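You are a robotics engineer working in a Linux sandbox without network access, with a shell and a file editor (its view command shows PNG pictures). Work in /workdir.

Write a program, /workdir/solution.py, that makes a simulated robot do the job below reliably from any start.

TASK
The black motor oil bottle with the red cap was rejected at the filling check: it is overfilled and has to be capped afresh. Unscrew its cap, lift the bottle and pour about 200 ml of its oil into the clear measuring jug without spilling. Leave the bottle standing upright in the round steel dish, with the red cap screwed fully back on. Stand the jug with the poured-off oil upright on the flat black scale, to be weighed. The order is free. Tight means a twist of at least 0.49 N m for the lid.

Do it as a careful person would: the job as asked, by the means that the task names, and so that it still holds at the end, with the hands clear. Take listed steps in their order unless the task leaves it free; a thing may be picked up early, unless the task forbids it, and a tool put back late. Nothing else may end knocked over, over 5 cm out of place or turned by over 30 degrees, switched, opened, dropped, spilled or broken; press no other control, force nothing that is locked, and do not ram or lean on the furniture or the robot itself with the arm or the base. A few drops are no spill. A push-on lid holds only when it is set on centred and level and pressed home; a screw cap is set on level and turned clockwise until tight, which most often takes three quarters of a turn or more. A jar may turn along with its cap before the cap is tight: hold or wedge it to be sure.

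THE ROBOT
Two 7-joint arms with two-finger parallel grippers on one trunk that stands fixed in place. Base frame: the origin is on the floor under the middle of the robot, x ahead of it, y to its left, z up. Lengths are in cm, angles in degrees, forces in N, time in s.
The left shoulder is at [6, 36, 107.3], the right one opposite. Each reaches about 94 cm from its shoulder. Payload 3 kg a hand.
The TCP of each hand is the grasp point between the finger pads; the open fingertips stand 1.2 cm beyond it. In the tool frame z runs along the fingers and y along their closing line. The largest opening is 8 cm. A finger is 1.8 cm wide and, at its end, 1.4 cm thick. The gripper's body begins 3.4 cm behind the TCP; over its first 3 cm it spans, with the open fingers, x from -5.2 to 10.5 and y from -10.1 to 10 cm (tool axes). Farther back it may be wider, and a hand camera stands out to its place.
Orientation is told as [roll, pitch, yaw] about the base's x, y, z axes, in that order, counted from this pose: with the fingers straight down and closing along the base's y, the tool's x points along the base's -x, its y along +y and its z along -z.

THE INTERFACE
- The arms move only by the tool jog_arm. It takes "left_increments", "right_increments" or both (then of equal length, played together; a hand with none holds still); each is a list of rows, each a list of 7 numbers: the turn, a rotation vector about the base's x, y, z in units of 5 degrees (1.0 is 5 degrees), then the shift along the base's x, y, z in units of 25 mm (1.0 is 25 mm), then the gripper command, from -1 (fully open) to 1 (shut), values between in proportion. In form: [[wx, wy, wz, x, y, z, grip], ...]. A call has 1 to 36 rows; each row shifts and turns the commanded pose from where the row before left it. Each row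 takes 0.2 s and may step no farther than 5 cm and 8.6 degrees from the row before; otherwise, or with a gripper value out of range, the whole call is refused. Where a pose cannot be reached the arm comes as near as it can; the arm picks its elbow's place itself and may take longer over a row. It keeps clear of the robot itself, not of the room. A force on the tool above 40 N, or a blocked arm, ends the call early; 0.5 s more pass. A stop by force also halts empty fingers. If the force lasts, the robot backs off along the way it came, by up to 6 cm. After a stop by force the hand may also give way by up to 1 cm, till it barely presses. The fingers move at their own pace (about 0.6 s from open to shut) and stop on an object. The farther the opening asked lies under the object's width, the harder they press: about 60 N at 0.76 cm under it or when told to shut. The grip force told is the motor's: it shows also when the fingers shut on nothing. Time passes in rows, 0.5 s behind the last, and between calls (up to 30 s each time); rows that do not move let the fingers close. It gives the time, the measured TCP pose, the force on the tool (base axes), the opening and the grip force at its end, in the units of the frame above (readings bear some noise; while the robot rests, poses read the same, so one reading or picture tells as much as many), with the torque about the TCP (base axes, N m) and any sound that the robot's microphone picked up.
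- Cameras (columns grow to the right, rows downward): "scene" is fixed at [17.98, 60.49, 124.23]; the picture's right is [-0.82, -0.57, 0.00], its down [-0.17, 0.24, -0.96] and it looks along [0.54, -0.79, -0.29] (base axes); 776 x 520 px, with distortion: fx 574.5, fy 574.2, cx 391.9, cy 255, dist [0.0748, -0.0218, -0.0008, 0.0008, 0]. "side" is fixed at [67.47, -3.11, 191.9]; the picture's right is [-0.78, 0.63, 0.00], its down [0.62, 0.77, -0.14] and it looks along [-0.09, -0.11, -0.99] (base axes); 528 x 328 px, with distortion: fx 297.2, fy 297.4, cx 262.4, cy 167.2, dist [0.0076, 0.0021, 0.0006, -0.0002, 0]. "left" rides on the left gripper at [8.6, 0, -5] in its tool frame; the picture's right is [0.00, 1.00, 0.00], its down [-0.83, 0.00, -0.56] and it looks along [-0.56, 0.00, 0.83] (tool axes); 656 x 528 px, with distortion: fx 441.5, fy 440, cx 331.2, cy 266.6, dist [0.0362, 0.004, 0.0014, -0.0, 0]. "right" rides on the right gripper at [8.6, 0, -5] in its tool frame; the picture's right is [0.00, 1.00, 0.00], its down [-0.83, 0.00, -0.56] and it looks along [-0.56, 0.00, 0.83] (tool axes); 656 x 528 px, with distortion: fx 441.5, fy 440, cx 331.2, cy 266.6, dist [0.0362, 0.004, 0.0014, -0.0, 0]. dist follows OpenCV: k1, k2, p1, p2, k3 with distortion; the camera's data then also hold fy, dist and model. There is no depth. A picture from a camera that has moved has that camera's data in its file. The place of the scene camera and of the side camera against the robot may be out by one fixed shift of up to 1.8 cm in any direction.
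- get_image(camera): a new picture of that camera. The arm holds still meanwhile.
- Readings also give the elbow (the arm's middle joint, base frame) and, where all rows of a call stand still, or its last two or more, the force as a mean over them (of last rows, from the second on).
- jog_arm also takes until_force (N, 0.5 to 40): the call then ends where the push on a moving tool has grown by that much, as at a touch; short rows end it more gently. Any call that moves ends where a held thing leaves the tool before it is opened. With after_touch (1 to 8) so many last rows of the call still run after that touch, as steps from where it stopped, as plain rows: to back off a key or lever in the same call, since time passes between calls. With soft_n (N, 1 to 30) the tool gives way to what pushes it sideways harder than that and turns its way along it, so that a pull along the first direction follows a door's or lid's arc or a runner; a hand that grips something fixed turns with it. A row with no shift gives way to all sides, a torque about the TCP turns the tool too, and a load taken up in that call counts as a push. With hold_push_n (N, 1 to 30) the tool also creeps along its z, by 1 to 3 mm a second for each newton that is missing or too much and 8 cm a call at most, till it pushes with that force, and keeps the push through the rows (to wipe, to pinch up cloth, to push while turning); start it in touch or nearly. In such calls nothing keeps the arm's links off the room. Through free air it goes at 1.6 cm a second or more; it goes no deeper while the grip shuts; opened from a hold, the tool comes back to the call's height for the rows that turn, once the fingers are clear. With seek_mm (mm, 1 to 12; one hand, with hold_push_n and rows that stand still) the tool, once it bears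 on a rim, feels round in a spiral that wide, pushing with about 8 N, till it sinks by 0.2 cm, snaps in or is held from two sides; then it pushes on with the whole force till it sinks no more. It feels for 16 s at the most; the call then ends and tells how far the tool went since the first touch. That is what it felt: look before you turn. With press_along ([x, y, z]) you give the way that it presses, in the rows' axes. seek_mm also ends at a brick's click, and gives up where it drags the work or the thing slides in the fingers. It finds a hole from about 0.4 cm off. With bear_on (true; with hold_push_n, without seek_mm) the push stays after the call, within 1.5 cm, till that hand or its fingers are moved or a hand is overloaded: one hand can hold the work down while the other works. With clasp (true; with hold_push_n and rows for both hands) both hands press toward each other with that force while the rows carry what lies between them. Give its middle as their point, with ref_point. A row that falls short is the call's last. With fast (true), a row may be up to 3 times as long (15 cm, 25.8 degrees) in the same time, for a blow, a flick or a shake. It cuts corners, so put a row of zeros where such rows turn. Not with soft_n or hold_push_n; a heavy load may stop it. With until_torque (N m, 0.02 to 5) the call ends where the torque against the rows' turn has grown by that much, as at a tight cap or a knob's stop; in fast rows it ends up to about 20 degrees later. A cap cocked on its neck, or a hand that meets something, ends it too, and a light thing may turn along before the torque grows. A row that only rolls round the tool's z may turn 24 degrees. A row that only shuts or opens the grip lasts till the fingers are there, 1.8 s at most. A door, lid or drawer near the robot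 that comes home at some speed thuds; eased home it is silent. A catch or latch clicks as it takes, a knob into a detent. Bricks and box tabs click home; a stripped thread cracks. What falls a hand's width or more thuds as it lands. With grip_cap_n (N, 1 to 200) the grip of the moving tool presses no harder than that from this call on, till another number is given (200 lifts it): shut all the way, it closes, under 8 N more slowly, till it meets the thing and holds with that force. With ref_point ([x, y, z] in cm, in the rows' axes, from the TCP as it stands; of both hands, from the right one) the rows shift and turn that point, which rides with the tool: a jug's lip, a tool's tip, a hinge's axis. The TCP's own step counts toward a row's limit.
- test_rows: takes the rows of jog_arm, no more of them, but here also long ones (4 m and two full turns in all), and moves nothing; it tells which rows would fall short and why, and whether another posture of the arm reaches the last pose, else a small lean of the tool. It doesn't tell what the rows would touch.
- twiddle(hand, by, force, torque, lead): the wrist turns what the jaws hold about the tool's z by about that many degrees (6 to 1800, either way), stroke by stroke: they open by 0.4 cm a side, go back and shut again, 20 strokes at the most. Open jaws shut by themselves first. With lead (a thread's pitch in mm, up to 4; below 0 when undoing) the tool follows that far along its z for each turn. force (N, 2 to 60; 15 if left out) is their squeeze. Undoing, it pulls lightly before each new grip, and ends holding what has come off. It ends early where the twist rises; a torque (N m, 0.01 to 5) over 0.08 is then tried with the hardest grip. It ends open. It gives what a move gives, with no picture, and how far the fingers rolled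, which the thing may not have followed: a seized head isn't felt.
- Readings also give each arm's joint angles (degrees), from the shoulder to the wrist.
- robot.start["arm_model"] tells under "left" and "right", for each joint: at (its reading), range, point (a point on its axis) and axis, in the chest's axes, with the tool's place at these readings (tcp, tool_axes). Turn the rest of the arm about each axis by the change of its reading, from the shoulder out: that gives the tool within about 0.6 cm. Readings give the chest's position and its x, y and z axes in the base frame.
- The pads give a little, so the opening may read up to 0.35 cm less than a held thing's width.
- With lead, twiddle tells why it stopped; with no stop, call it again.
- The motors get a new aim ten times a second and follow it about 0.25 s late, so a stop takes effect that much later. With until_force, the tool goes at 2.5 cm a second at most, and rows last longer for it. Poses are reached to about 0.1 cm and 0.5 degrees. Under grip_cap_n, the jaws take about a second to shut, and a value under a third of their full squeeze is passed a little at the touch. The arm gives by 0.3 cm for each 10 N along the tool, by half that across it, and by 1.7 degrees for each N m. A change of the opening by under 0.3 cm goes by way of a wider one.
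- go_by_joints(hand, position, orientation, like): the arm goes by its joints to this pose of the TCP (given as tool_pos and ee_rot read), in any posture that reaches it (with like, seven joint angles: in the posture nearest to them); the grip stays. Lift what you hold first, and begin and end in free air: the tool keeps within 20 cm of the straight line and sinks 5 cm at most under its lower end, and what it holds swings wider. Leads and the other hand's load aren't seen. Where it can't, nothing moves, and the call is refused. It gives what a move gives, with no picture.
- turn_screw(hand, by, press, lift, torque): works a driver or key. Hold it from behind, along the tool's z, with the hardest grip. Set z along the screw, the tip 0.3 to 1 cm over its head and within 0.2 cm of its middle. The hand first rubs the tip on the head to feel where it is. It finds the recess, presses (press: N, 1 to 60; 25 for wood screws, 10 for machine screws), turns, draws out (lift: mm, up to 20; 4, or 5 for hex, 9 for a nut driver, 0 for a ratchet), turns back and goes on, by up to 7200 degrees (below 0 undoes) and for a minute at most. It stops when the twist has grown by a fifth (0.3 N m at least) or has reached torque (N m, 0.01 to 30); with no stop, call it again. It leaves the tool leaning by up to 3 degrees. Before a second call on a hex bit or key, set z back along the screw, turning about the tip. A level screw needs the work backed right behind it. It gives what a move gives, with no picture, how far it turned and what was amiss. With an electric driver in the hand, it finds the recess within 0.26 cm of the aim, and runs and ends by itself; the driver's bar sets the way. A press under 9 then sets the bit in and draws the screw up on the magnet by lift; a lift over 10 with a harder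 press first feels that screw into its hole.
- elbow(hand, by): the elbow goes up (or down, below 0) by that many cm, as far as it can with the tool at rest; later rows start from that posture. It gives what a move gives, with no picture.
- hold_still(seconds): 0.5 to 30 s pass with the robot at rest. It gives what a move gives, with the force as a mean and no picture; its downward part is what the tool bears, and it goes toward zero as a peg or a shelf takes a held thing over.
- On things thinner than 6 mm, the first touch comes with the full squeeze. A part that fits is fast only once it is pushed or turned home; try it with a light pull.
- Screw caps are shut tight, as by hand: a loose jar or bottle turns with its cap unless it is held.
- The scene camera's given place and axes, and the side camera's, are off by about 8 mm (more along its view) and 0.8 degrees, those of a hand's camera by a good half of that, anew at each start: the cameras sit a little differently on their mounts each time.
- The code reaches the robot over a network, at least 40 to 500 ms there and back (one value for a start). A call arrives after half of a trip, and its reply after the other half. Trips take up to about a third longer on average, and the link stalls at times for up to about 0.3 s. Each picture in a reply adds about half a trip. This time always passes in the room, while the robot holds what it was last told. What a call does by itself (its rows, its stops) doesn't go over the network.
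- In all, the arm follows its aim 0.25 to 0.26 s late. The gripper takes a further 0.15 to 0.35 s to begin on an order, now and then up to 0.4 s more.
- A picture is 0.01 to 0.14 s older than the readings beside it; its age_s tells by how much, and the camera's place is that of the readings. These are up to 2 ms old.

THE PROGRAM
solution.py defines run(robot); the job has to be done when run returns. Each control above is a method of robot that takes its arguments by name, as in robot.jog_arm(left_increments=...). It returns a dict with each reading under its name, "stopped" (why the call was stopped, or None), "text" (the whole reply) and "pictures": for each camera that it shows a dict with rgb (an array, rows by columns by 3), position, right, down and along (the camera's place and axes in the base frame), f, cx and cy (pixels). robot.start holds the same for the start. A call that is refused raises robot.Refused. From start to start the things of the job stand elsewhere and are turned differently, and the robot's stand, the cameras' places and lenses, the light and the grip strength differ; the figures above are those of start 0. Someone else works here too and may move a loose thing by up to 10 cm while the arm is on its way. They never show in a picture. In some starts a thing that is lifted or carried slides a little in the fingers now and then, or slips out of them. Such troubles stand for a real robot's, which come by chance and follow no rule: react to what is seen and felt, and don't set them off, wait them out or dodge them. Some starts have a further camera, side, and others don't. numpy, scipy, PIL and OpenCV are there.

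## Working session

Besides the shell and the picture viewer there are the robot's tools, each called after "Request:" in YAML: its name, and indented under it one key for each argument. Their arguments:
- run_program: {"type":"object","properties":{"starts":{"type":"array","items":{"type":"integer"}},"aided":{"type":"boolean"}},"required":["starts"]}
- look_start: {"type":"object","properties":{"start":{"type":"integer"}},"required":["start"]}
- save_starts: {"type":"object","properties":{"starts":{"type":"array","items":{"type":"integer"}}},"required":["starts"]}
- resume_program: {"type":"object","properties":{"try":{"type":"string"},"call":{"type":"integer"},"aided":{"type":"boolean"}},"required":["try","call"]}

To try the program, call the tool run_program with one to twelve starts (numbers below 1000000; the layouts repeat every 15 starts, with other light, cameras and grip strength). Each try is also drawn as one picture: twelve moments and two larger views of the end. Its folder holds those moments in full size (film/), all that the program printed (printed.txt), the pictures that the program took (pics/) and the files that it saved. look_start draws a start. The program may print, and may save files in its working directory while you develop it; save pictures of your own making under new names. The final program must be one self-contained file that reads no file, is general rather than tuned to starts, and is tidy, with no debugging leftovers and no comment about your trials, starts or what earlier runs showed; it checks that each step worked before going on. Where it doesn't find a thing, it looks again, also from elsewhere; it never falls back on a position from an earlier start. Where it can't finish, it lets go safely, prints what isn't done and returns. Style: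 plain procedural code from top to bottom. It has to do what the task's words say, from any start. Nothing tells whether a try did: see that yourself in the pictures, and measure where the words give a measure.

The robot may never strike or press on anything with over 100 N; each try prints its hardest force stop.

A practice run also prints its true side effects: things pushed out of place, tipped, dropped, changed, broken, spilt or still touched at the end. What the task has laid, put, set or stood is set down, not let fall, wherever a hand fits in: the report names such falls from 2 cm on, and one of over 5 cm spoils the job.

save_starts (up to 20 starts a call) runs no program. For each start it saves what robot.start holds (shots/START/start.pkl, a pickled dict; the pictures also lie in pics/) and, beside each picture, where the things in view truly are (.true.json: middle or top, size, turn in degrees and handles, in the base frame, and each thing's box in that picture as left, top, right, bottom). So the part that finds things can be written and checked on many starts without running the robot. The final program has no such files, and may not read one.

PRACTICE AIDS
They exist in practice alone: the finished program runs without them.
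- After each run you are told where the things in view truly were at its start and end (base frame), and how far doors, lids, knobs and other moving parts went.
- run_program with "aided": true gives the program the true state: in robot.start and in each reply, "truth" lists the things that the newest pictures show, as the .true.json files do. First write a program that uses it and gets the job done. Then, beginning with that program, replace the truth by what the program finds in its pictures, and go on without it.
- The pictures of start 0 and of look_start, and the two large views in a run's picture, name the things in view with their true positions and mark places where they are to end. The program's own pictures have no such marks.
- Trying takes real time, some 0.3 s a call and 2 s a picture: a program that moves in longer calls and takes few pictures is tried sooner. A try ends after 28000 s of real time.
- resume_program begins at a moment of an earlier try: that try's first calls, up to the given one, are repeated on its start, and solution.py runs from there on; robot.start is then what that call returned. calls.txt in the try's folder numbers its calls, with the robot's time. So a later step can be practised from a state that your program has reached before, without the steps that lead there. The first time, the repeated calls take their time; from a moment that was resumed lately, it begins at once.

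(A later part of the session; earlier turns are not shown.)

```bash
cd /workdir; cat p1.py
```

```text
"""Pours 200 ml of oil from the bottle into the jug, recaps the bottle and puts both away."""
import cv2
import numpy as np
from scipy.optimize import least_squares, minimize
from scipy.spatial.transform import Rotation

# Lengths are in cm, angles in degrees, forces in N. A place is [x, y, z of the foot, yaw].
BOTTLE_LENGTH, BOTTLE_WIDTH, MOUTH_HEIGHT, MOUTH_RADIUS = 11.7, 5.8, 21.0, 1.7
CAP_RADIUS, CAP_HEIGHT, CAP_FOOT = 2.0, 2.2, 20.4
JUG_RADIUS, JUG_HEIGHT, JUG_TAPER = 5.95, 14.5, 4.9
DISH_RADIUS, DISH_HEIGHT, DISH_FLOOR = 7.4, 4.2, 1.4
SCALE_LENGTH, SCALE_WIDTH, SCALE_HEIGHT, PAN_OFFSET = 22.0, 17.0, 1.8, 1.8
OIL_WEIGHT = 9.81 * 0.87e-3    # of one ml
PORTION = 200 * OIL_WEIGHT
UP = np.array([0.0, 0.0, 1.0])


# ---------------------------------------------------------------- shapes

def turn(axes, angles):
    return Rotation.from_euler(axes, angles, degrees=True).as_matrix()


def heading(yaw):
    return np.array([np.cos(np.radians(yaw)), np.sin(np.radians(yaw)), 0.0])


def bearing(vector):
    return np.degrees(np.arctan2(vector[1], vector[0]))


def wrap(angle, period=360.0):
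    return (angle + period / 2) % period - period / 2


def apart(a, b):
    """The distance of two points or places, seen from above."""
    return np.hypot(a[0] - b[0], a[1] - b[1])


def ring(radius, z, length=0.0, width=0.0, x=0.0):
    """Points round a level circle, or round a rectangle with corners of that radius."""
    a = np.radians(np.arange(-175, 180, 10))
    return np.c_[x + radius * np.cos(a) + np.sign(np.cos(a)) * max(length / 2 - radius, 0),
                 radius * np.sin(a) + np.sign(np.sin(a)) * max(width / 2 - radius, 0), z + 0 * a]


def stand(points, place):
    cos, sin, _ = heading(place[3])
    return points @ np.array([[cos, sin, 0], [-sin, cos, 0], [0, 0, 1]]) + place[:3]


SPOUT = 1.2 * np.exp(-((180 - abs(np.arange(-175, 180, 10))) / 25) ** 2)
JUG_RIM = ring(1.0, JUG_HEIGHT) * np.c_[JUG_RADIUS + SPOUT, JUG_RADIUS + SPOUT, 1 + 0 * SPOUT]

# Each thing: its convex parts with their weights, the picture layer that shows it, the step in
# that layer which counts as a clear edge, the search's spacing and the match that is trusted.
# The cap and the mouth are placed by the foot of the bottle under them.
CAP = dict(name="cap", layer="red", edge=0.15, spacing=1.0, trusted=0.5,
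           parts=[(np.r_[ring(CAP_RADIUS, CAP_FOOT), ring(CAP_RADIUS - 0.05, CAP_FOOT + CAP_HEIGHT - 0.1)], 1)])
MOUTH = dict(name="bottle's mouth", layer="dark", edge=0.6, spacing=0.7, trusted=0.6,
             parts=[(ring(MOUTH_RADIUS, MOUTH_HEIGHT), 1)])
BOTTLE = dict(name="bottle", layer="black", edge=0.15,
              parts=[(np.r_[ring(2.2, 0.5, BOTTLE_LENGTH, BOTTLE_WIDTH), ring(2.2, 13.7, 11.4, BOTTLE_WIDTH),
                            ring(1.7, 15.9, 10.6, 4.4), ring(1.9, 20.0)], 1)])
JUG = dict(name="jug", layer="grey", edge=0.04, spacing=1.5, trusted=0.45, yaws=np.arange(0, 360, 10),
           parts=[(np.r_[ring(4.65, 0.4), JUG_RIM], 0.8),
                  (np.r_[ring(0.3, 12.5, 4.0, 2.2, 7.8), ring(0.3, 12.0, 1.0, 2.2, 9.5)], 0.1),
                  (np.r_[ring(0.3, 12.0, 1.0, 2.2, 9.5), ring(0.3, 4.0, 1.0, 2.0, 8.8)], 0.1)])
DISH = dict(name="dish", layer="grey", edge=0.1, spacing=1.5, trusted=0.5,
            parts=[(np.r_[ring(6.2, 0.2), ring(DISH_RADIUS, DISH_HEIGHT)], 1)])
SCALE = dict(name="scale", layer="grey", edge=0.15, spacing=2.0, trusted=0.4, yaws=np.arange(-45, 46, 5),
             parts=[(np.r_[ring(1.5, 0.6, SCALE_LENGTH, SCALE_WIDTH),
                           ring(1.5, SCALE_HEIGHT, SCALE_LENGTH, SCALE_WIDTH)], 1)])


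# ---------------------------------------------------------------- cameras

def camera_axes(view):
    return np.array([view["right"], view["down"], view["along"]], float)


def project(view, points):
    local = (points - view["position"]) @ camera_axes(view).T
    x, y = (local[:, :2] / np.maximum(local[:, 2:], 1.0)).T
    k1, k2, p1, p2, k3 = view["dist"]
    r = np.minimum(x * x + y * y, 1.5)
    return np.c_[view["f"] * (x * k + 2 * p1 * x * y + p2 * (r + 2 * x * x)) + view["cx"],
                 view["fy"] * (y * k + p1 * (r + 2 * y * y) + 2 * p2 * x * y) + view["cy"]]


def rays(view, pixels):
    """Lines of sight through these pixels, in the camera's own axes."""
    matrix = np.array([[view["f"], 0, view["cx"]], [0, view["fy"], view["cy"]], [0, 0, 1]])
    flat = cv2.undistortPoints(np.reshape(pixels, (-1, 1, 2)).astype(float), matrix, np.array(view["dist"], float))
    return np.c_[flat[:, 0], np.ones(len(flat))]


def on_level(view, sights, z):
    lines = sights @ camera_axes(view)
    return view["position"] + lines * (z - view["position"][2]) / np.minimum(lines[:, 2:], -1e-3)


def remount(view, mount):
    """The view with its camera turned and shifted on its mount."""
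    axes = camera_axes(view)
    right, down, along = Rotation.from_rotvec(mount[:3], degrees=True).as_matrix() @ axes
    return dict(view, position=view["position"] + mount[3:6] @ axes, right=right, down=down, along=along)


def calibrate(views):
    """How the camera sits on its mount and how high the bench is, from the bench's grain."""
    sift = cv2.SIFT_create(2500, contrastThreshold=0.012)
    spots = []
    for view in views:
        keys, looks = sift.detectAndCompute(cv2.cvtColor(view["rgb"], cv2.COLOR_RGB2GRAY), view["free"])
        spots.append((rays(view, np.array([key.pt for key in keys]) - 0.25), looks))
    pairs = []
    for i in range(len(views)):
        for j in range(i):
            found = cv2.BFMatcher().knnMatch(spots[i][1], spots[j][1], k=2)
            found = [a for a, b in found if a.distance < 0.75 * b.distance]
            pairs.append((i, j, spots[i][0][[m.queryIdx for m in found]], spots[j][0][[m.trainIdx for m in found]]))

    def gaps(x):
        moved = [remount(view, x) for view in views]
        return np.concatenate([on_level(moved[i], a, x[6]) - on_level(moved[j], b, x[6])
                               for i, j, a, b in pairs])[:, :2]

    x = max((np.r_[np.zeros(6), z] for z in np.arange(60, 100, 0.5)),
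            key=lambda x: np.exp(-(gaps(x) ** 2).sum(1) / 4).sum())
    for limit in (3.0, 1.0, 0.4):
        close = np.linalg.norm(gaps(x), axis=1) < limit
        x = least_squares(lambda x: np.r_[gaps(x)[close].ravel(), 0.3 * x[:6]], x,
                          loss="soft_l1", f_scale=limit / 6).x
    return x[:6], x[6], close.sum()


def prepare(picture, mount):
    """A hand camera's picture with the layers in which things stand out; the fingers are left out."""
    view = remount(picture, mount)
    r, g, b = cv2.split(cv2.GaussianBlur(picture["rgb"].astype(np.float32), (0, 0), 1.0))
    view["grey"] = (b - r) / (r + b + 12)
    view["red"] = (r - g - abs(g - b)) / (r + g + b + 30)
    view["dark"] = -np.log(r + g + b + 20)
    view["black"] = np.where(view["red"] > 0.15, 0, view["grey"]) + 0.1 * view["dark"]
    view["free"] = np.ones(r.shape, np.uint8)
    view["free"][int(0.74 * len(r)):] = 0
    return view


def hide(view, points):
    """Leaves out the part of the view that a convex body covers."""
    points = points[(points - view["position"]) @ view["along"] > 2]
    if len(points):
        hull = cv2.convexHull(project(view, points).astype(np.int32))
        cv2.fillConvexPoly(view["free"], hull, 0)
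        cv2.polylines(view["free"], [hull], True, 0, 16)


# ---------------------------------------------------------------- fitting outlines

def outline_match(views, thing, place, gap=0.3):
    """How much of the thing's outline shows as an edge in each view if it stands at this place."""
    scores = np.zeros(len(views))
    for points, weight in thing["parts"]:
        points = stand(points, place)
        middle = points.mean(0)
        for k, view in enumerate(views):
            depth = (middle - view["position"]) @ view["along"]
            if depth < 0.55 * np.linalg.norm(middle - view["position"]):
                continue
            hull = cv2.convexHull(project(view, points).astype(np.float32))[:, 0]
            hull = np.append(hull, hull[:1], axis=0).astype(float).view(complex)[:, 0]
            walked = np.append(0, np.cumsum(abs(np.diff(hull))))
            line = np.interp(np.linspace(0, walked[-1], 161), walked, hull)
            outward = -1j * np.diff(line) / (abs(np.diff(line)) + 1e-9) * max(gap * view["f"] / depth, 1.5)
            spots = (line[1:] + line[:-1]) / 2 + np.outer([-1, 1], outward)
            u, v = spots.real.astype(np.float32), spots.imag.astype(np.float32)
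            inside, outside = cv2.remap(view[thing["layer"]], u, v, cv2.INTER_LINEAR)
            free = cv2.remap(view["free"], u, v, cv2.INTER_NEAREST).min(0)
            scores[k] += weight * np.mean(free * np.tanh((inside - outside) / thing["edge"]))
    return scores


def best(views, thing, places):
    return max(places, key=lambda place: outline_match(views, thing, place).sum())


def refine(views, thing, place, loose=(0, 1), gaps=(0.6, 0.25, 0.1)):
    """The best place near this one, changing only the entries named in loose."""
    place = np.array(place, float)
    basis = np.diag([1.0, 1.0, 1.0, 8.0])[list(loose)]
    for gap in gaps:
        simplex = np.vstack([np.zeros(len(loose)), gap * np.eye(len(loose))])
        step = minimize(lambda d: -outline_match(views, thing, place + d @ basis, gap).sum(), simplex[0],
                        method="Nelder-Mead", options=dict(initial_simplex=simplex, xatol=0.01, fatol=1e-3)).x
        place += step @ basis
    return place


def search(views, thing, around, reach=(12, 12), loose=(0, 1)):
    """The best place within reach (along x, along y) of a place, and its match in each view."""
    body, spacing = dict(thing, parts=thing["parts"][:1]), thing["spacing"]
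    xs, ys = (np.arange(-(r // spacing), r // spacing + 1) * spacing for r in reach)
    grid = np.array([[x, y, 0, 0] for x in xs for y in ys]) + around
    scores = np.array([outline_match(views, body, place, spacing).sum() for place in grid])
    found = []
    for _ in range(4):
        place = grid[scores.argmax()]
        scores[np.linalg.norm(grid - place, axis=1) < 2.5 * spacing] = -np.inf
        place = refine(views, body, place, gaps=(spacing, spacing / 2))
        if "yaws" in thing:
            turned = sorted((np.r_[place[:3], yaw] for yaw in thing["yaws"]),
                            key=lambda p: -outline_match(views, thing, p, 0.6).sum())
            found += [refine(views, thing, p, loose + (3,)) for p in turned[:3]]
        else:
            found.append(refine(views, thing, place, loose))
    place = best(views, thing, found)
    return place, outline_match(views, thing, place)
```

```bash
cd /workdir; cat p2.py
```

```text
# ---------------------------------------------------------------- moving

# Tool axes with the fingers down, and with the fingers ahead and the camera on top.
DOWN = np.diag([-1.0, 1.0, -1.0])
LEVEL = np.array([[0.0, 0.0, 1.0], [0.0, -1.0, 0.0], [1.0, 0.0, 0.0]])
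CAMERA, CAMERA_TILT = np.array([8.6, 0.0, -5.0]), 34.2
HAND = (np.r_[ring(1, 1.2, 2, 11), ring(1, -3.4, 7, 20), ring(1, -10, 7, 20)],
        np.r_[ring(2, -3.4, 13, 8, 4), ring(2, -10, 13, 8, 4), ring(6, -12), ring(6, -30)])
SHOULDER = dict(left=np.array([6.0, 36.0, 107.3]), right=np.array([6.0, -36.0, 107.3]))
PARK = dict(left=np.array([55.0, 32.0, 120.0]), right=np.array([50.0, -28.0, 120.0]))
WRIST_RANGE = (-209, 119)
STILL = np.zeros(3)

now = {}                               # the newest readings
grips = dict(left=-1.0, right=-1.0)    # the gripper commands that stand
loads = dict(left=None, right=None)    # what each hand holds
mounts = {}                            # how each hand camera sits
bench = {}                             # the bench's height as each hand measures it
places = {}                            # where each thing was last seen
oil = {}                               # weights of the open bottle, and the tilt last poured at


class Trouble(Exception):
    """A step has not worked."""


def expect(fact, otherwise):
    if not fact:
        raise Trouble(otherwise)


def pose(hand):
    return np.array(now[hand + "_tool_pos"]), turn("xyz", now[hand + "_ee_rot"]) @ DOWN


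def upright(yaw):
    return turn("z", yaw) @ DOWN


def jog(robot, hand, steps, **options):
    """Plays steps of (turn, shift); tells why they were stopped, or None."""
    rows = [[float(n) for n in (*spin / 5, *shift / 2.5, grips[hand])] for spin, shift in steps]
    for first in range(0, len(rows), 36):
        now.update(robot.jog_arm(**{hand + "_increments": rows[first:first + 36]}, **options))
        if now["stopped"]:
            break
    return now["stopped"]


def move(robot, hand, position, axes=None, step=3.5, spin=8.0, **options):
    """Goes straight toward a pose, turning the way round that the wrist allows."""
    here, facing = pose(hand)
    twist = Rotation.from_matrix((facing if axes is None else axes) @ facing.T).as_rotvec(degrees=True)
    wrist = now[hand + "_joint angles"][6] + twist @ facing[:, 2] * (1 if hand == "right" else -1)
    if np.linalg.norm(twist) > 100 and not WRIST_RANGE[0] < wrist < WRIST_RANGE[1]:
        twist *= 1 - 360 / np.linalg.norm(twist)
    count = int(max(1, np.ceil(np.linalg.norm(position - here) / step), np.ceil(np.linalg.norm(twist) / spin)))
    return jog(robot, hand, [(twist / count, (position - here) / count)] * count, **options)


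def travel(robot, hand, position, axes=None, **options):
    """A move through free air."""
    stopped = move(robot, hand, position, axes, **options)
    expect(not stopped, f"the {hand} hand was stopped: {stopped}")


def arrive(robot, hand, position, axes, **options):
    """A move through free air that has to end right at its pose."""
    travel(robot, hand, position, axes, **options)
    travel(robot, hand, position, axes, step=1, spin=3)
    expect(np.linalg.norm(pose(hand)[0] - position) < 0.6, f"the {hand} hand does not reach its place")


def rise(robot, hand, z):
    """Goes straight up to this height unless the hand is above it."""
    here = pose(hand)[0]
    if here[2] < z - 0.5:
        travel(robot, hand, np.r_[here[:2], z], step=2)


def repose(robot, position, orientation, joints):
    """Brings the empty right arm into another posture."""
    now.update(robot.go_by_joints(hand="right", position=position, orientation=orientation, like=joints))
    expect(not now["stopped"], f"the right arm was stopped: {now['stopped']}")


def fingers(robot, hand, opening):
    grips[hand] = 1 - opening / 4
    jog(robot, hand, [(STILL, STILL)])
    return now[hand + "_opening"]


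def weigh(robot, hand, seconds):
    now.update(robot.hold_still(seconds=seconds))
    return -now[hand + "_mean force"][2]


# ---------------------------------------------------------------- holding

def grasp(robot, hand, thing, place, width):
    """Shuts the hand on a thing and notes how it lies in the hand and where it was taken from."""
    expect(abs(fingers(robot, hand, 0) - width) < 0.4, f"the {hand} hand has not gripped the {thing['name']}")
    position, axes = pose(hand)
    loads[hand] = dict(thing=thing, width=width, rest=(position, axes),
                       shape=(stand(thing["parts"][0][0], place) - position) @ axes)


def holds(hand):
    return loads[hand] is not None and abs(now[hand + "_opening"] - loads[hand]["width"]) < 0.4


def carry(robot, hand, position, axes, step=1.5, spin=3.0):
    move(robot, hand, position, axes, step, spin)
    expect(holds(hand), f"the {loads[hand]['thing']['name']} has slipped out of the fingers")
    expect(not now["stopped"], f"the {hand} hand was stopped: {now['stopped']}")


def touch_down(robot, hand, position, axes, force):
    """Lowers the load till it stands; tells how far above the expected height that was."""
    move(robot, hand, position - 3 * UP, axes, step=0.2, until_force=force)
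    expect(holds(hand), f"the {loads[hand]['thing']['name']} has slipped out of the fingers")
    expect(now["stopped"], f"the {loads[hand]['thing']['name']} has met nothing to stand on")
    return pose(hand)[0][2] - position[2]


def let_go(robot, hand, opening=8.0):
    """Opens the hand and draws it back along its fingers."""
    fingers(robot, hand, opening)
    loads[hand] = None
    position, axes = pose(hand)
    travel(robot, hand, position - 7 * axes[:, 2], step=2)


# ---------------------------------------------------------------- looking

def look(robot, hand):
    """A picture from a hand's camera, without what the hands and their loads cover."""
    now.update(robot.hold_still(seconds=0.5))
    view = prepare(robot.get_image(camera=hand)["pictures"][hand], mounts.get(hand, np.zeros(6)))
    for side, load in loads.items():
        position, axes = pose(side)
        for shape in HAND if side != hand else ():
            hide(view, shape @ axes.T + position)
        if load and (side == hand or load.get("lifted")):
            hide(view, load["shape"] @ axes.T + position)
    return view


def look_at(robot, hand, spot, distance, yaw, tilt):
    """A picture of a spot from this distance, the camera leaning by tilt toward the heading yaw."""
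    axes = turn("yz", [CAMERA_TILT - tilt, yaw]) @ DOWN
    eye = np.array(spot[:3]) + distance * turn("yz", [-tilt, yaw]) @ UP
    travel(robot, hand, eye - axes @ CAMERA, axes)
    return look(robot, hand)


def find(robot, hand, thing, views=(), reach=(12, 12)):
    """Finds a thing round the place where it is thought to be, from further sides if need be."""
    guess = np.r_[places[thing["name"]][:2], bench[hand], places[thing["name"]][3]]
    side = 1 if hand == "right" else -1
    for y, distance, yaw, tilt in ((0, 46, 20, 18), (0, 48, -30, 24), (0, 48, 90, 12), (14, 52, 0, 20), (-14, 52, 0, 20)):
        views = views or [look_at(robot, hand, guess + [0, y, 3, 0], distance, side * yaw, tilt)]
        place, scores = search(views, thing, guess, reach)
        note("find", thing, place, scores)
        if scores.max() > thing["trusted"]:
            places[thing["name"]] = place
            return place
        views, reach = (), np.maximum(reach, 18)
    raise Trouble(f"the {thing['name']} is not to be seen")


def find_bottle(robot, top):
    """Finds the standing bottle by its cap or its mouth, with the left camera."""
    guess = places["bottle"]
    for distance, yaws in ((31, (-80, -40)), (31, (-15, -60)), (42, (-90, -30)), (50, (0, -60))):
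        views = [look_at(robot, "left", guess[:3] + 17 * UP, distance, yaw, 34) for yaw in yaws]
        place, scores = search(views, top, guess, (distance / 2.5,) * 2, loose=(0, 1, 2))
        note("find_bottle", top, place, scores)
        if scores.min() > top["trusted"] and -1 < place[2] - bench["left"] < SCALE_HEIGHT + 1:
            place = best(views, BOTTLE, [np.r_[place[:3], yaw] for yaw in range(-90, 90, 5)])
            places["bottle"] = refine(views, BOTTLE, place, loose=(3,))
            note("bottle", BOTTLE, places["bottle"], outline_match(views, BOTTLE, places["bottle"]))
            return places["bottle"]
    raise Trouble("the bottle is not to be seen standing")


def has_moved(view, thing, place):
    """Whether a new view shows the thing clearly elsewhere; if so, its place is noted anew."""
    there = outline_match([view], thing, refine([view], thing, place, gaps=(0.4, 0.2)))[0]
    elsewhere, scores = search([view], thing, place)
    note("has_moved %.2f" % there, thing, elsewhere, scores)
    moved = apart(elsewhere, place) > 1.2 and scores[0] > max(0.4 * thing["trusted"], 0.95 * there)
    if moved:
        places[thing["name"] if thing["name"] in places else "bottle"] = elsewhere
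    return moved
```

```bash
cd /workdir; cat p3.py; cat dbg.py; cat build.sh; cat ld.py
```

```text
# ---------------------------------------------------------------- the survey

# Spot, distance, yaw and tilt of the pictures that each hand takes of its half of the bench.
SURVEY = dict(
    right=[((74, -36, 80), 52, -45, 24), ((73, -32, 80), 52, 10, 20), ((74, -22, 80), 52, 60, 22),
           ((70, -30, 80), 50, 120, 14), ((68, -34, 80), 50, 175, 8)],
    left=[((74, 38, 80), 52, 45, 24), ((73, 26, 80), 52, -10, 20), ((76, 4, 80), 56, -60, 26),
          ((66, 8, 80), 52, -120, 12), ((68, 24, 80), 52, -175, 8)])


def survey(robot):
    """Calibrates both hand cameras and finds the jug, the dish, the scale and the bottle."""
    mounts.clear()
    for hand, stands in SURVEY.items():
        views = [look_at(robot, hand, *where) for where in stands]
        mounts[hand], bench[hand], matches = calibrate(views)
        expect(matches > 150, f"the {hand} camera shows too little of the bench")
        views = [remount(view, mounts[hand]) for view in views]
        middle = np.r_[np.mean([where[0] for where in stands], axis=0), 0]
        if hand == "right":
            places["jug"] = middle
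            find(robot, hand, JUG, views, (20, 34))
            travel(robot, hand, PARK[hand], DOWN)
        else:
            places["dish"], places["scale"] = middle + [0, 12, 0, 0], middle - [0, 15, 0, 0]
            find(robot, hand, DISH, views, (20, 34))
            scale = find(robot, hand, SCALE, views, (18, 22))
            places["bottle"] = search(views, CAP, scale + [0, 0, SCALE_HEIGHT, 0], (22, 22))[0]


# ---------------------------------------------------------------- the bottle in the right hand

HOLD_HEIGHT, HOLD_SHORT = 10.0, 2.9    # the grip: above the bottle's foot, short of its middle
CAP_REACH = 74.0                       # how far from its shoulder the left hand can work a cap


def side_hold(bottle):
    axes = turn("z", bottle[3]) @ LEVEL
    return bottle[:3] + HOLD_HEIGHT * UP - HOLD_SHORT * axes[:, 2], axes


def take_bottle(robot, top):
    """Grips the standing bottle by its body, from the side."""
    bottle = find_bottle(robot, top)
    hold, axes = side_hold(bottle)
    if pose("right")[1][2, 2] < -0.5:
        repose(robot, [48, -15, 114], [0, 90, 180], [64, 26, -14, 131, -125, 71, -15])
    if np.linalg.norm(pose("right")[0] - hold) > 10:
        travel(robot, "right", np.r_[(hold - 16 * axes[:, 2])[:2], pose("right")[0][2]], axes)
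        travel(robot, "right", hold - 16 * axes[:, 2], axes)
    arrive(robot, "right", hold - 6.5 * axes[:, 2], axes)
    expect(not has_moved(look(robot, "left"), top, bottle), "the bottle has been moved")
    travel(robot, "right", hold, axes, step=1, until_force=6)
    expect(not has_moved(look(robot, "left"), top, bottle), "the bottle has been moved")
    grasp(robot, "right", BOTTLE, bottle, BOTTLE_WIDTH - 0.2)


def work_place():
    """Where on the scale the bottle is stood so that the left hand reaches its cap."""
    scale = places["scale"]
    pan = scale[:3] + PAN_OFFSET * heading(scale[3]) + SCALE_HEIGHT * UP
    toward = heading(bearing(SHOULDER["left"] - pan))
    return np.r_[pan + toward * np.clip(apart(pan, SHOULDER["left"]) - CAP_REACH, 0, 6), 0]


def stand_bottle(robot, place):
    """Stands the bottle that the right hand carries at this place, and keeps hold of it."""
    hold, axes = side_hold(place)
    carry(robot, "right", np.r_[hold[:2], pose("right")[0][2]], axes)
    carry(robot, "right", hold + 1.5 * UP, axes)
    touch_down(robot, "right", hold, axes, 6)
    loads["right"].update(rest=pose("right"), lifted=False)
    places["bottle"] = place


def sight_top(robot, top):
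    """Looks closely, from two sides, at the cap or mouth of the bottle that the right hand holds."""
    guess = places["bottle"]
    for yaws in ((-70, 20), (-40, 50)):
        views = [look_at(robot, "left", guess[:3] + 22 * UP, 15, yaw, CAMERA_TILT) for yaw in yaws]
        place, scores = search(views, top, guess, (3, 3), loose=(0, 1, 2))
        note("sight", top, place, scores)
        if scores.min() > top["trusted"] and abs(place[2] - guess[2]) < 1:
            places["bottle"] = place
            return place
    raise Trouble(f"the {top['name']} is not to be seen")


def take_cap(robot, place, yaw):
    """Grips the cap from above; the place is that of a bottle under it."""
    hold, axes = place[:3] + (CAP_FOOT + CAP_HEIGHT / 2 + 0.1) * UP, upright(yaw)
    arrive(robot, "left", hold + 3 * UP, axes)
    expect(not has_moved(look(robot, "left"), CAP, place), "the cap has been moved")
    travel(robot, "left", hold, axes, step=0.6, until_force=6)
    grasp(robot, "left", CAP, place, 2 * CAP_RADIUS - 0.15)


def unscrew(robot):
    take_bottle(robot, CAP)
    if apart(places["bottle"], SHOULDER["left"]) > CAP_REACH + 0.7:
        position, axes = pose("right")
        carry(robot, "right", position + 1.5 * UP, axes, step=0.75)
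        stand_bottle(robot, work_place())
    take_cap(robot, sight_top(robot, CAP), 0)
    for _ in range(3):
        now.update(robot.twiddle(hand="left", by=-540, force=40, torque=2, lead=-3))
        if "come off" in str(now["stopped"]):
            break
    expect(holds("left"), "the cap has not come off")
    position, axes = pose("left")
    travel(robot, "left", position + 3 * UP, step=0.5, until_force=8)
    loads["left"]["lifted"] = True
    carry(robot, "left", position + 12 * UP + 8 * heading(bearing(SHOULDER["left"] - position)), DOWN, 3, 8)


# ---------------------------------------------------------------- pouring

LIP = np.array([11.7, 1.6, 2.95])    # the bottle's lower lip in the right tool's axes
DRY_TILT = 55                        # nothing runs out up to this tilt
YIELD = 0.42                         # N of oil that run out for each further degree


def tip(robot, tilt, height=None):
    """Tips the bottle with its lip over the jug, and lower the more it is tipped."""
    jug = places["jug"]
    yaw = bearing(jug[:3] - SHOULDER["right"]) - 33
    axes = turn("xz", [tilt, yaw]) @ LEVEL
    height = height or np.interp(tilt, [DRY_TILT, 68, 74], [19, 15, 6])
    lip = jug[:3] + (JUG_HEIGHT + height) * UP + 2.4 * heading(yaw + 90) - 1.2 * heading(yaw)
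    carry(robot, "right", lip - axes @ LIP, axes)


def aim(robot):
    """Brings the lip down over the jug, with the left camera watching where the jug stands."""
    for _ in range(4):
        jug = places["jug"]
        tip(robot, DRY_TILT)
        yaw = bearing(jug[:2] - [68, 30])
        if has_moved(look_at(robot, "left", jug[:3] + 5 * UP, 47, yaw, 74), JUG, jug):
            carry(robot, "left", PARK["left"], DOWN, 3, 8)
            continue
        if "full" not in oil:
            oil["full"] = weigh(robot, "right", 25)
        tip(robot, 68)
        tip(robot, 73)
        if not has_moved(look(robot, "left"), JUG, jug):
            return
        position, axes = pose("right")
        carry(robot, "right", position + 10 * UP, axes)
        carry(robot, "left", PARK["left"], DOWN, 3, 8)
    raise Trouble("the jug does not stay in its place")


def run_oil(robot, poured):
    """Tips on in small steps until the wrist tells that the portion has nearly run out."""
    tilt = oil.get("tilt", 74.0)
    while poured < PORTION - 0.1:
        expect(tilt < 100, "no more oil runs out of the bottle")
        tip(robot, tilt)
        oil["tilt"] = tilt
        lost = oil["full"] - weigh(robot, "right", 3 if poured < 0.25 else 5)
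        expect(holds("right"), "the bottle has slipped out of the fingers")
        note("pour", None, [tilt, lost], None)
        poured = lost
        tilt += 1.0 if poured < 0.25 else np.clip(0.25 * (PORTION - poured) / YIELD, 0.15, 0.5)


def pour(robot):
    """Pours off the portion, and stands the bottle back on the scale."""
    if not holds("right"):
        take_bottle(robot, MOUTH)
    travel(robot, "left", PARK["left"], DOWN)
    position, axes = pose("right")
    loads["right"]["lifted"] = True
    carry(robot, "right", position + 3 * UP, axes, step=1)
    expect(weigh(robot, "right", 1) > 4, "the bottle has not come up with the hand")
    carry(robot, "right", position + 18 * UP, axes)
    poured = oil["full"] - weigh(robot, "right", 20) if "full" in oil else 0
    for _ in range(4):
        if poured > PORTION - 0.1:
            break
        aim(robot)
        run_oil(robot, poured)
        tip(robot, 72, 7)
        weigh(robot, "right", 1.5)
        tip(robot, 68)
        tip(robot, DRY_TILT)
        poured = oil["full"] - weigh(robot, "right", 20)
        note("poured", None, [oil["full"], poured, poured / OIL_WEIGHT], None)
    oil["poured"] = poured
    move(robot, "left", PARK["left"], DOWN)
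    find(robot, "left", SCALE)
    travel(robot, "left", PARK["left"], DOWN)
    hold, axes = side_hold(work_place())
    carry(robot, "right", hold + 18 * UP, axes)
    stand_bottle(robot, work_place())
    let_go(robot, "right")


# ---------------------------------------------------------------- capping

TIGHT = 0.7    # N m


def wrist_room():
    """How far the left hand can still turn clockwise."""
    return now["left_joint angles"][6] - WRIST_RANGE[0]


def recap(robot):
    expect(holds("left"), "the cap has slipped out of the fingers")
    take_bottle(robot, MOUTH)
    bottle = sight_top(robot, MOUTH)
    seat = bottle[:3] + (CAP_FOOT + CAP_HEIGHT / 2 + 0.1) * UP
    axes = upright(bearing(seat - SHOULDER["left"]) + 105)
    arrive(robot, "left", seat + 3 * UP, axes)
    move(robot, "left", seat - UP, axes, step=0.2, until_force=4)
    note("touch", None, pose("left")[0] - seat, None)
    jog(robot, "left", [(STILL, STILL)] * 5, hold_push_n=8, seek_mm=5)
    note("seek", None, pose("left")[0] - seat, None)
    expect(pose("left")[0][2] < seat[2] + 0.9, "the cap has not slid over the neck")
    turned = 0
    for _ in range(4):
        room = wrist_room()
        stopped = jog(robot, "left", [(-8.5 * UP, STILL)] * int((room - 30) / 8.5), hold_push_n=5, until_torque=0.2)
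        turned += room - wrist_room()
        if stopped:
            break
        fingers(robot, "left", 6)
        jog(robot, "left", [(8 * UP, STILL)] * 25)
        fingers(robot, "left", 0)
    twists = [0, 0]
    while np.mean(twists[-2:]) < TIGHT and wrist_room() > 3 and len(twists) < 45:
        jog(robot, "left", [(-(2 if twists[-1] < 0.5 else 1) * UP, STILL)])
        twists.append(abs(now["left_moment"][2]))
    note("tight", None, [turned, *(pose("left")[0] - seat), len(twists), *twists[-3:]], None)
    expect(np.mean(twists[-2:]) > TIGHT - 0.1, "the cap has not come tight")
    jog(robot, "left", [(2 * UP, STILL)] * 2)
    let_go(robot, "left")
    let_go(robot, "right")
    position, axes = pose("right")
    travel(robot, "right", position - 10 * axes[:, 2])
    travel(robot, "right", np.r_[pose("right")[0][:2], 114])
    repose(robot, list(PARK["right"]), [0, 0, 0], [3, -10, 5, 110, 2, 80, 7])


# ---------------------------------------------------------------- putting away

def bottle_to_dish(robot):
    """Carries the capped bottle by its cap into the dish."""
    find(robot, "left", DISH)
    bottle = find_bottle(robot, CAP)
    take_cap(robot, bottle, bottle[3] - 90)
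    position, axes = pose("left")
    loads["left"]["shape"] = (stand(BOTTLE["parts"][0][0], bottle) - position) @ axes
    above = position[2] - bottle[2]
    clear = bench["left"] + DISH_HEIGHT + 1.3 + above
    carry(robot, "left", np.r_[position[:2], clear], axes, step=1)
    expect(weigh(robot, "left", 1) > 4, "the bottle has not come up with the hand")
    for _ in range(3):
        dish = places["dish"]
        carry(robot, "left", np.r_[dish[:2], clear], axes)
        view = look(robot, "left")
        if not has_moved(view, DISH, dish):
            break
    floor = dish[:3] + (DISH_FLOOR + above) * UP
    carry(robot, "left", floor + 1.6 * UP, axes, step=0.8)
    high = touch_down(robot, "left", floor, axes, 5)
    note("dish down", None, [high], None)
    expect(high < 0.8, "the bottle has come down on the dish's side")
    places["bottle"] = np.r_[dish[:2], dish[2] + DISH_FLOOR, bottle[3]]
    let_go(robot, "left")
    expect(apart(find_bottle(robot, CAP), dish) < 2, "the bottle does not stand in the dish")
    travel(robot, "left", PARK["left"], DOWN)


def rim_hold(foot, side):
    """The pose that pinches the jug's wall on the side with this bearing."""
    return (foot[:3] + (JUG_RADIUS - 0.2) * heading(side) + (JUG_HEIGHT - 1.5) * UP,
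            turn("xz", [-JUG_TAPER, side - 90]) @ DOWN)


def jug_to_scale(robot):
    """Carries the jug by its rim onto the scale."""
    find(robot, "right", JUG)
    jug = find(robot, "right", JUG, [look_at(robot, "right", places["jug"][:3] + 7 * UP, 38, 70, 16)])
    side = min((wrap(jug[3] + d - 150) + 150 for d in (*range(60, 121, 5), *range(240, 301, 5))),
               key=lambda side: abs(side - 150))
    hold, axes = rim_hold(jug, side)
    grips["right"] = 0.1
    arrive(robot, "right", hold - 6 * axes[:, 2], axes)
    expect(not has_moved(look(robot, "right"), JUG, jug), "the jug has been moved")
    travel(robot, "right", hold, axes, step=0.5, until_force=4)
    grasp(robot, "right", JUG, jug, 0.5)
    loads["right"]["lifted"] = True
    carry(robot, "right", hold + (SCALE_HEIGHT + 1.7) * UP, axes, step=0.8)
    expect(weigh(robot, "right", 1) > 2, "the jug has not come up with the hand")
    for _ in range(3):
        scale = places["scale"]
        pan = scale[:3] + PAN_OFFSET * heading(scale[3]) + SCALE_HEIGHT * UP
        hold, axes = rim_hold(pan, 205)
        carry(robot, "right", hold + 1.7 * UP, axes)
        if not has_moved(look_at(robot, "left", scale[:3], 50, -75, 40), SCALE, scale):
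            break
    high = touch_down(robot, "right", hold, axes, 2.5)
    note("jug down", None, [high], None)
    let_go(robot, "right", 3.6)
    travel(robot, "right", PARK["right"], DOWN)
    travel(robot, "left", PARK["left"], DOWN)
    fingers(robot, "right", 8)


# ---------------------------------------------------------------- the job

STEPS = ((survey, "find the things"), (unscrew, "unscrew the cap"), (pour, "pour 200 ml into the jug"),
         (recap, "screw the cap back on"), (bottle_to_dish, "stand the bottle in the dish"),
         (jug_to_scale, "stand the jug on the scale"))


def run(robot):
    now.update(robot.start)
    for number, (step, _) in enumerate(STEPS):
        try:
            step(robot)
        except Trouble as trouble:
            print(f"Stopped: {trouble}. Not done: {', '.join(words for _, words in STEPS[number:])}.")
            return
    print(f"Done: about {oil['poured'] / OIL_WEIGHT:.0f} ml poured.")


# ---- development wrapper (not part of the final program)
import json, time
_run = run
_T0 = time.time()


_F = open("notes.txt", "w")


def say(*a):
    print(*a, file=_F, flush=True)


def note(tag, thing, place, scores):
    say("t%.0f" % now["time_s"], tag, thing["name"] if thing else "", np.array(place, float), "" if scores is None else np.array(scores))


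class Spy:
    def __init__(self, robot):
        self.r = robot; self.start = robot.start; self.Refused = robot.Refused; self.n = 0; self.log = open("log.jsonl", "w"); self.last = {}
        self.note("start", {}, robot.start)

    def note(self, name, k, r):
        d = {a: (b.tolist() if hasattr(b, "tolist") else b) for a, b in r.items() if a not in ("pictures", "arm_model", "text")}
        d["call"] = name; d["n"] = self.n; d["clock"] = round(time.time() - _T0, 1)
        d["args"] = {a: (len(b) if a.endswith("increments") else b) for a, b in k.items()}
        d["extra"] = [l for l in r.get("text", "").split("\n") if not l.startswith(("left_", "right_", "chest", "time", "right joints", "left joints", "truth", "stopped"))][:4]
        self.log.write(json.dumps(d, default=lambda o: o.tolist() if hasattr(o, "tolist") else str(o)) + "\n"); self.log.flush()
        if name == "jog_arm" and any("reach" in l or "short" in l for l in d["extra"]): say("   [%d] SHORT" % self.n, d["extra"])
        if r.get("stopped"): say("   [%d t%.0f] stop %s %s" % (self.n, r["time_s"], name, r["stopped"][:150]))
        if name == "get_image":
            for t in r.get("truth") or []:
                if t["name"] in ("lid", "measuring jug", "steel parts dish", "parts scale", "motor oil bottle"):
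                    c = np.r_[t["centre"], (t.get("yaw") or 0) / 10, (t.get("tilt") or 0) / 5]
                    if abs(c - self.last.get(t["name"], c + 9)).max() > 0.25:
                        say("      [%d t%.0f] TRUE %s %s yaw %s tilt %s" % (self.n, now.get("time_s", 0), t["name"], t["centre"], t.get("yaw"), t.get("tilt"))); self.last[t["name"]] = c

    def __getattr__(self, name):
        def call(**k):
            self.n += 1; r = getattr(self.r, name)(**k); self.note(name, k, r); return r
        return call


def run(robot):
    np.set_printoptions(precision=2, suppress=True, linewidth=170)
    _run(Spy(robot)); print("CLOCK", round(time.time() - _T0), now["time_s"])
cd /workdir; cat p1.py p2.py p3.py dbg.py > solution.py; python -m pyflakes solution.py 2>/dev/null; python -c "
import ast;ast.parse(open('solution.py').read())"
import json,glob,numpy as np,cv2,os
def log(run): return [json.loads(l) for l in open(f'/workdir/runs/{run}/log.jsonl')]
def pics(run):
    out=[]
    for f in sorted(glob.glob(f'/workdir/runs/{run}/pics/*.png'),key=lambda f:int(os.path.basename(f).split('_')[0])):
        n,h=os.path.basename(f)[:-4].split('_')
        if h not in('left','right'): continue
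        d=json.load(open(f[:-4]+'.json')); d={k:(np.array(v) if isinstance(v,list) else v) for k,v in d.items()}
        d.update(rgb=cv2.imread(f)[...,::-1].copy(),n=int(n),hand=h); out.append(d)
    return out
def truth(run,upto=1e9):
    T={}
    for d in log(run):
        if d['n']>upto: break
        for t in d.get('truth') or []: T[t['name']]=t
    return T
```

```bash
cd /workdir; for s in 7 3 9; do echo == $s; cat runs/010_start$s/notes.txt | cut -c1-170; done; ls runs/010_start7 runs/010_start7/pics | head -60
```

```text
== 7
      [3 t3] TRUE motor oil bottle [77.0, 0.0, 92.9] yaw 0.0 tilt 0
      [3 t3] TRUE measuring jug [74.7, -49.5, 87.2] yaw -124.0 tilt 0
      [3 t3] TRUE lid [77.0, 0.0, 103.3] yaw 0.0 tilt 0
      [3 t3] TRUE steel parts dish [74.3, 20.5, 82.1] yaw -109.0 tilt 0
      [3 t3] TRUE parts scale [75.0, 0.0, 80.9] yaw -90.0 tilt 0
t18 find jug [ 75.5  -48.1   80.17  56.04] [0.37 0.59 0.32 0.38 0.66]
t46 find dish [74.24 20.47 79.95  0.  ] [0.8  0.75 0.83 0.86 0.84]
t46 find scale [75.04 -0.37 79.95 -0.42] [0.2  0.42 0.58 0.61 0.6 ]
   [32] SHORT ['left hand out of reach, approached as far as the arm can: row 12 (row 12: the arm is stretched; short by 0.8 cm and 4.0 degrees)']
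t59 find_bottle cap [77.02 -0.03 81.89 -0.42] [0.99 0.89]
t59 bottle bottle [77.02 -0.03 81.89  0.65] [0.52 0.41]
t72 has_moved 0.90 cap [77.04 -0.04 81.89  0.65] [0.89]
t77 has_moved 0.90 cap [77.04 -0.05 81.89  0.65] [0.89]
   [52 t85] stop jog_arm stopped in row 10 (right hand): the force on the tool changed by as much as was asked; the commanded pose now lies on the row's line, as far alon
      [55 t88] TRUE motor oil bottle [71.7, 2.2, 93.0] yaw -1.0 tilt 0
      [55 t88] TRUE lid [71.7, 2.2, 103.4] yaw -1.0 tilt 0
t92 sight cap [71.73  2.18 81.9   0.  ] [0.87 0.91]
t96 has_moved 0.56 cap [71.74  2.21 81.9   0.  ] [0.54]
   [65 t137] stop twiddle it has come off its thread and is still held
      [75 t162] TRUE motor oil bottle [83.2, -38.2, 108.4] yaw -38.0 tilt 55
      [75 t162] TRUE lid [72.1, -12.9, 99.6] yaw -85.0 tilt 39
t162 has_moved 0.49 jug [ 75.36 -46.81  80.17  84.38] [0.56]
      [80 t173] TRUE motor oil bottle [82.9, -36.8, 108.5] yaw -37.0 tilt 55
      [80 t173] TRUE lid [72.0, -11.6, 99.7] yaw -85.0 tilt 39
t173 has_moved 0.55 jug [ 75.28 -46.8   80.17  84.07] [0.54]
      [85 t204] TRUE motor oil bottle [83.7, -36.0, 100.3] yaw -36.0 tilt 73
t204 has_moved 0.26 jug [ 75.3  -46.82  80.17 236.87] [0.26]
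t210 pour  [74.   -0.03] 
t215 pour  [75.    0.05] 
t220 pour  [76.    0.04] 
t224 pour  [77.   -0.02] 
t229 pour  [78.    0.29] 
t235 pour  [78.5   0.46] 
t242 pour  [79.    0.65] 
t248 pour  [79.5   0.72] 
t255 pour  [80.    1.07] 
t262 pour  [80.38  1.18] 
t268 pour  [80.69  1.43] 
t275 pour  [80.86  1.38] 
t282 pour  [81.05  1.51] 
t288 pour  [81.2   1.54] 
t295 pour  [81.35  1.85] 
t323 poured  [  8.39   1.7  199.19] 
   [122] SHORT ['left hand out of reach, approached as far as the arm can: row 9 (row 9: the arm is stretched; short by 1.7 cm and 1.0 degrees)']
      [124 t330] TRUE motor oil bottle [83.0, -36.7, 108.5] yaw -37.0 tilt 55
      [124 t330] TRUE lid [66.0, 6.6, 119.5] yaw -17.0 tilt 14
t330 find scale [75.07 -0.07 79.95 -0.09] [0.75]
   [129 t345] stop jog_arm stopped in row 5 (right hand): the force on the tool changed by as much as was asked; the commanded pose now lies on the row's line, as far alo
      [134 t353] TRUE motor oil bottle [71.5, 2.4, 92.9] yaw -1.0 tilt 0
      [134 t353] TRUE lid [70.5, 11.0, 119.3] yaw -80.0 tilt 1
      [137 t356] TRUE lid [65.3, 8.1, 119.2] yaw -41.0 tilt 1
t356 find_bottle bottle's mouth [71.56  2.41 81.94  0.  ] [0.99 0.99]
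t356 bottle bottle [71.56  2.41 81.94 -1.96] [0.51 0.37]
t360 has_moved 0.99 bottle's mouth [71.56  2.43 81.94 -1.96] [0.99]
t365 has_moved 1.00 bottle's mouth [71.57  2.43 81.94 -1.96] [1.]
      [148 t370] TRUE lid [71.6, 2.3, 111.1] yaw -70.0 tilt 0
      [151 t375] TRUE lid [71.7, 2.4, 111.1] yaw 19.0 tilt 0
t375 sight bottle's mouth [71.56  2.54 82.02 -1.96] [1.   0.55]
      [154 t379] TRUE lid [71.7, 2.3, 111.3] yaw -40.0 tilt 1
      [157 t384] TRUE lid [71.8, 2.5, 111.1] yaw 49.0 tilt 0
t384 sight bottle's mouth [71.57  2.61 81.93 -1.96] [0.56 0.77]
== 3
      [3 t3] TRUE motor oil bottle [72.0, 5.0, 92.9] yaw 0.0 tilt 0
      [3 t3] TRUE measuring jug [73.1, -17.8, 87.2] yaw -63.0 tilt 0
      [3 t3] TRUE lid [72.0, 5.0, 103.3] yaw 0.0 tilt 0
      [3 t3] TRUE steel parts dish [64.8, 34.4, 82.1] yaw -119.0 tilt 0
t17 find jug [ 72.4  -16.7   80.01 297.91] [0.82 0.54 0.55 0.41 0.63]
      [28 t40] TRUE parts scale [70.0, 5.0, 80.9] yaw -90.0 tilt 0
t44 find dish [64.87 34.26 80.15  0.  ] [0.72 0.71 0.27 0.4  0.64]
t44 find scale [69.96  4.84 80.15 -0.22] [0.27 0.53 0.56 0.61 0.55]
t56 find_bottle cap [72.    5.01 81.91 -0.22] [0.99 0.92]
t56 bottle bottle [72.    5.01 81.91  2.21] [0.36 0.21]
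t68 has_moved 0.92 cap [72.    5.01 81.91  2.21] [0.92]
t72 has_moved 0.92 cap [72.01  5.01 81.91  2.21] [0.92]
t81 sight cap [72.04  4.84 81.93  2.21] [0.87 0.92]
t85 has_moved 0.58 cap [72.12  4.85 81.93  2.21] [0.56]
   [61 t123] stop twiddle it has come off its thread and is still held
      [71 t144] TRUE motor oil bottle [74.8, -4.8, 108.6] yaw -18.0 tilt 55
      [71 t144] TRUE lid [69.1, 18.3, 99.6] yaw -84.0 tilt 40
t144 has_moved 0.56 jug [ 72.28 -15.24  80.01  74.39] [0.57]
      [76 t155] TRUE motor oil bottle [74.4, -3.3, 108.5] yaw -17.0 tilt 55
      [76 t155] TRUE lid [69.2, 20.0, 99.4] yaw -83.0 tilt 40
t155 has_moved 0.51 jug [ 72.3  -15.19  80.01 116.2 ] [0.52]
      [81 t186] TRUE motor oil bottle [74.7, -2.2, 100.3] yaw -16.0 tilt 73
t186 has_moved 0.37 jug [ 72.31 -15.18  80.01 309.45] [0.37]
t191 pour  [74.   -0.06] 
t196 pour  [75.   -0.02] 
t200 pour  [76.    0.09] 
t205 pour  [77.   0.1] 
t210 pour  [78.    0.43] 
t216 pour  [78.5   0.46] 
t222 pour  [79.    0.65] 
t229 pour  [79.5  0.8] 
t235 pour  [80.   1.1] 
t242 pour  [80.36  1.09] 
t248 pour  [80.73  1.35] 
t255 pour  [80.94  1.68] 
t282 poured  [  8.38   1.59 186.3 ] 
      [114 t285] TRUE motor oil bottle [74.5, -3.2, 108.6] yaw -16.0 tilt 55
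      [114 t285] TRUE lid [68.9, 19.8, 99.6] yaw -84.0 tilt 40
t285 has_moved 0.45 jug [ 72.3  -15.05  80.01 101.  ] [0.47]
      [118 t290] TRUE motor oil bottle [75.0, -2.1, 100.2] yaw -14.0 tilt 73
t290 has_moved 0.31 jug [ 74.03 -22.31  80.01  75.13] [0.24]
t298 pour  [80.94  1.63] 
t326 poured  [  8.38   1.63 190.99] 
      [129 t333] TRUE motor oil bottle [74.7, -3.2, 108.6] yaw -15.0 tilt 55
      [129 t333] TRUE lid [63.2, 7.3, 119.7] yaw -19.0 tilt 16
t333 find scale [69.92  4.89 80.15  0.08] [0.35]
      [132 t336] TRUE lid [59.6, -1.1, 120.3] yaw 30.0 tilt 10
t336 find scale [ 81.34 -13.46  80.15  -1.69] [0.08]
   [133] SHORT ['left hand out of reach, approached as far as the arm can: row 6 (row 6: the arm is stretched; short by 1.0 cm and 8.0 degrees)']
      [135 t340] TRUE lid [62.9, 2.1, 120.7] yaw -6.0 tilt 14
t340 find scale [ 77.31   9.28  80.15 -45.47] [0.14]
      [138 t344] TRUE lid [59.3, 18.8, 124.7] yaw 1.0 tilt 14
t344 find scale [69.98  4.91 80.15  0.61] [0.54]
   [143 t357] stop jog_arm stopped in row 9 (right hand): the force on the tool changed by as much as was asked; the commanded pose now lies on the row's line, as far alo
      [148 t364] TRUE motor oil bottle [72.1, 5.0, 92.9] yaw -1.0 tilt 0
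      [148 t364] TRUE lid [70.3, 13.5, 119.5] yaw -79.0 tilt 0
      [151 t367] TRUE lid [65.2, 10.4, 119.4] yaw -40.0 tilt 0
t367 find_bottle bottle's mouth [72.08  4.9  81.88  0.  ] [0.99 0.99]
t367 bottle bottle [72.08  4.9  81.88  1.45] [0.42 0.26]
t370 has_moved 0.99 bottle's mouth [72.1   4.91 81.88  1.45] [0.99]
t375 has_moved 0.99 bottle's mouth [72.11  4.91 81.88  1.45] [0.99]
      [162 t380] TRUE motor oil bottle [72.1, 4.7, 92.9] yaw 1.0 tilt 0
      [162 t380] TRUE lid [72.2, 4.8, 111.1] yaw -70.0 tilt 0
      [165 t384] TRUE lid [72.2, 4.9, 111.0] yaw 20.0 tilt 0
t384 sight bottle's mouth [72.06  4.77 82.1   1.45] [0.96 0.46]
      [168 t388] TRUE lid [72.3, 4.7, 111.1] yaw -39.0 tilt 0
      [171 t392] TRUE lid [72.3, 5.2, 111.1] yaw 51.0 tilt 0
t392 sight bottle's mouth [71.81  5.2  82.66  1.45] [0.57 0.46]
== 9
      [3 t3] TRUE motor oil bottle [67.0, 5.0, 92.9] yaw 0.0 tilt 0
      [3 t3] TRUE measuring jug [60.5, -43.6, 87.2] yaw -11.0 tilt 0
      [3 t3] TRUE lid [67.0, 5.0, 103.3] yaw 0.0 tilt 0
t16 find jug [ 59.21 -43.38  80.25 348.56] [0.66 0.73 0.37 0.63 0.5 ]
      [19 t28] TRUE steel parts dish [64.0, 32.2, 82.1] yaw -88.0 tilt 0
      [28 t38] TRUE parts scale [65.0, 5.0, 80.9] yaw -90.0 tilt 0
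t41 find dish [63.96 32.1  80.23  0.  ] [0.81 0.74 0.34 0.74 0.83]
t41 find scale [64.97  4.84 80.23 -0.03] [0.23 0.53 0.59 0.55 0.39]
t53 find_bottle cap [67.    5.01 81.98 -0.03] [0.99 0.9 ]
t53 bottle bottle [67.    5.01 81.98  1.34] [0.4  0.21]
t64 has_moved 0.91 cap [67.03  4.99 81.98  1.34] [0.9]
t69 has_moved 0.90 cap [67.02  4.99 81.98  1.34] [0.9]
t78 sight cap [67.01  4.95 82.02  1.34] [0.82 0.9 ]
t81 has_moved 0.52 cap [67.01  4.96 82.02  1.34] [0.52]
   [61 t119] stop twiddle it has come off its thread and is still held
      [71 t140] TRUE motor oil bottle [65.9, -33.4, 108.9] yaw -41.0 tilt 55
      [71 t140] TRUE lid [63.4, -8.4, 99.3] yaw -97.0 tilt 40
t140 has_moved 0.41 jug [ 59.41 -41.82  80.25  28.65] [0.43]
      [76 t150] TRUE motor oil bottle [66.2, -31.6, 108.8] yaw -40.0 tilt 55
      [76 t150] TRUE lid [63.6, -7.1, 99.5] yaw -98.0 tilt 40
t150 has_moved 0.42 jug [ 59.36 -41.74  80.25  26.69] [0.42]
      [81 t181] TRUE motor oil bottle [66.7, -30.8, 100.5] yaw -39.0 tilt 73
t181 has_moved 0.35 jug [ 59.35 -41.71  80.25  26.49] [0.35]
t187 pour  [74.   -0.02] 
t191 pour  [75.  -0.1] 
t195 pour  [76.    0.01] 
t200 pour  [77.   0.2] 
t204 pour  [78.    0.32] 
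t210 pour  [78.5   0.55] 
t216 pour  [79.   0.7] 
t223 pour  [79.5   0.96] 
t229 pour  [79.94  1.11] 
t235 pour  [80.3   1.17] 
t242 pour  [80.62  1.36] 
t248 pour  [80.83  1.49] 
t254 pour  [80.98  1.5 ] 
t261 pour  [81.13  1.62] 
t288 poured  [  8.39   1.72 201.53] 
      [118 t294] TRUE motor oil bottle [66.1, -31.6, 108.8] yaw -40.0 tilt 55
      [118 t294] TRUE lid [58.0, 7.5, 119.5] yaw -20.0 tilt 16
t294 find scale [64.96  5.02 80.23  0.27] [0.74]
   [123 t308] stop jog_arm stopped in row 11 (right hand): the force on the tool changed by as much as was asked; the commanded pose now lies on the row's line, as far al
      [128 t315] TRUE motor oil bottle [66.8, 4.9, 92.9] yaw -1.0 tilt 0
      [128 t315] TRUE lid [65.4, 13.5, 119.2] yaw -80.0 tilt 0
      [131 t318] TRUE lid [59.9, 10.8, 119.3] yaw -40.0 tilt 0
t318 find_bottle bottle's mouth [66.76  4.93 82.01  0.  ] [0.99 0.99]
t318 bottle bottle [66.76  4.93 82.01 -0.18] [0.47 0.32]
t321 has_moved 0.99 bottle's mouth [66.77  4.94 82.01 -0.18] [0.99]
t325 has_moved 0.99 bottle's mouth [66.78  4.93 82.01 -0.18] [0.99]
      [142 t330] TRUE lid [66.9, 4.8, 111.1] yaw -70.0 tilt 0
      [145 t334] TRUE lid [66.9, 4.9, 111.0] yaw 19.0 tilt 0
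t334 sight bottle's mouth [66.76  4.91 82.14 -0.18] [0.91 0.51]
      [148 t337] TRUE lid [67.0, 4.7, 111.0] yaw -40.0 tilt 0
      [151 t342] TRUE lid [66.8, 5.2, 111.2] yaw 49.0 tilt 0
t342 sight bottle's mouth [66.47  5.39 82.72 -0.18] [0.56 0.41]
runs/010_start7:
calls.txt
film
film.png
log.jsonl
notes.txt
pics
printed.txt
solution.py

runs/010_start7/pics:
000_left.json
000_left.png
000_right.json
000_right.png
000_scene.json
000_scene.png
000_side.json
000_side.png
003_right.json
003_right.png
007_right.json
007_right.png
010_right.json
010_right.png
014_right.json
014_right.png
018_right.json
018_right.png
023_left.json
023_left.png
027_left.json
027_left.png
030_left.json
030_left.png
034_left.json
034_left.png
037_left.json
037_left.png
042_left.json
042_left.png
045_left.json
045_left.png
055_left.json
055_left.png
059_left.json
059_left.png
069_left.json
069_left.png
072_left.json
072_left.png
077_left.json
077_left.png
094_left.json
094_left.png
100_left.json
100_left.png
106_left.json
106_left.png
153_left.json
```

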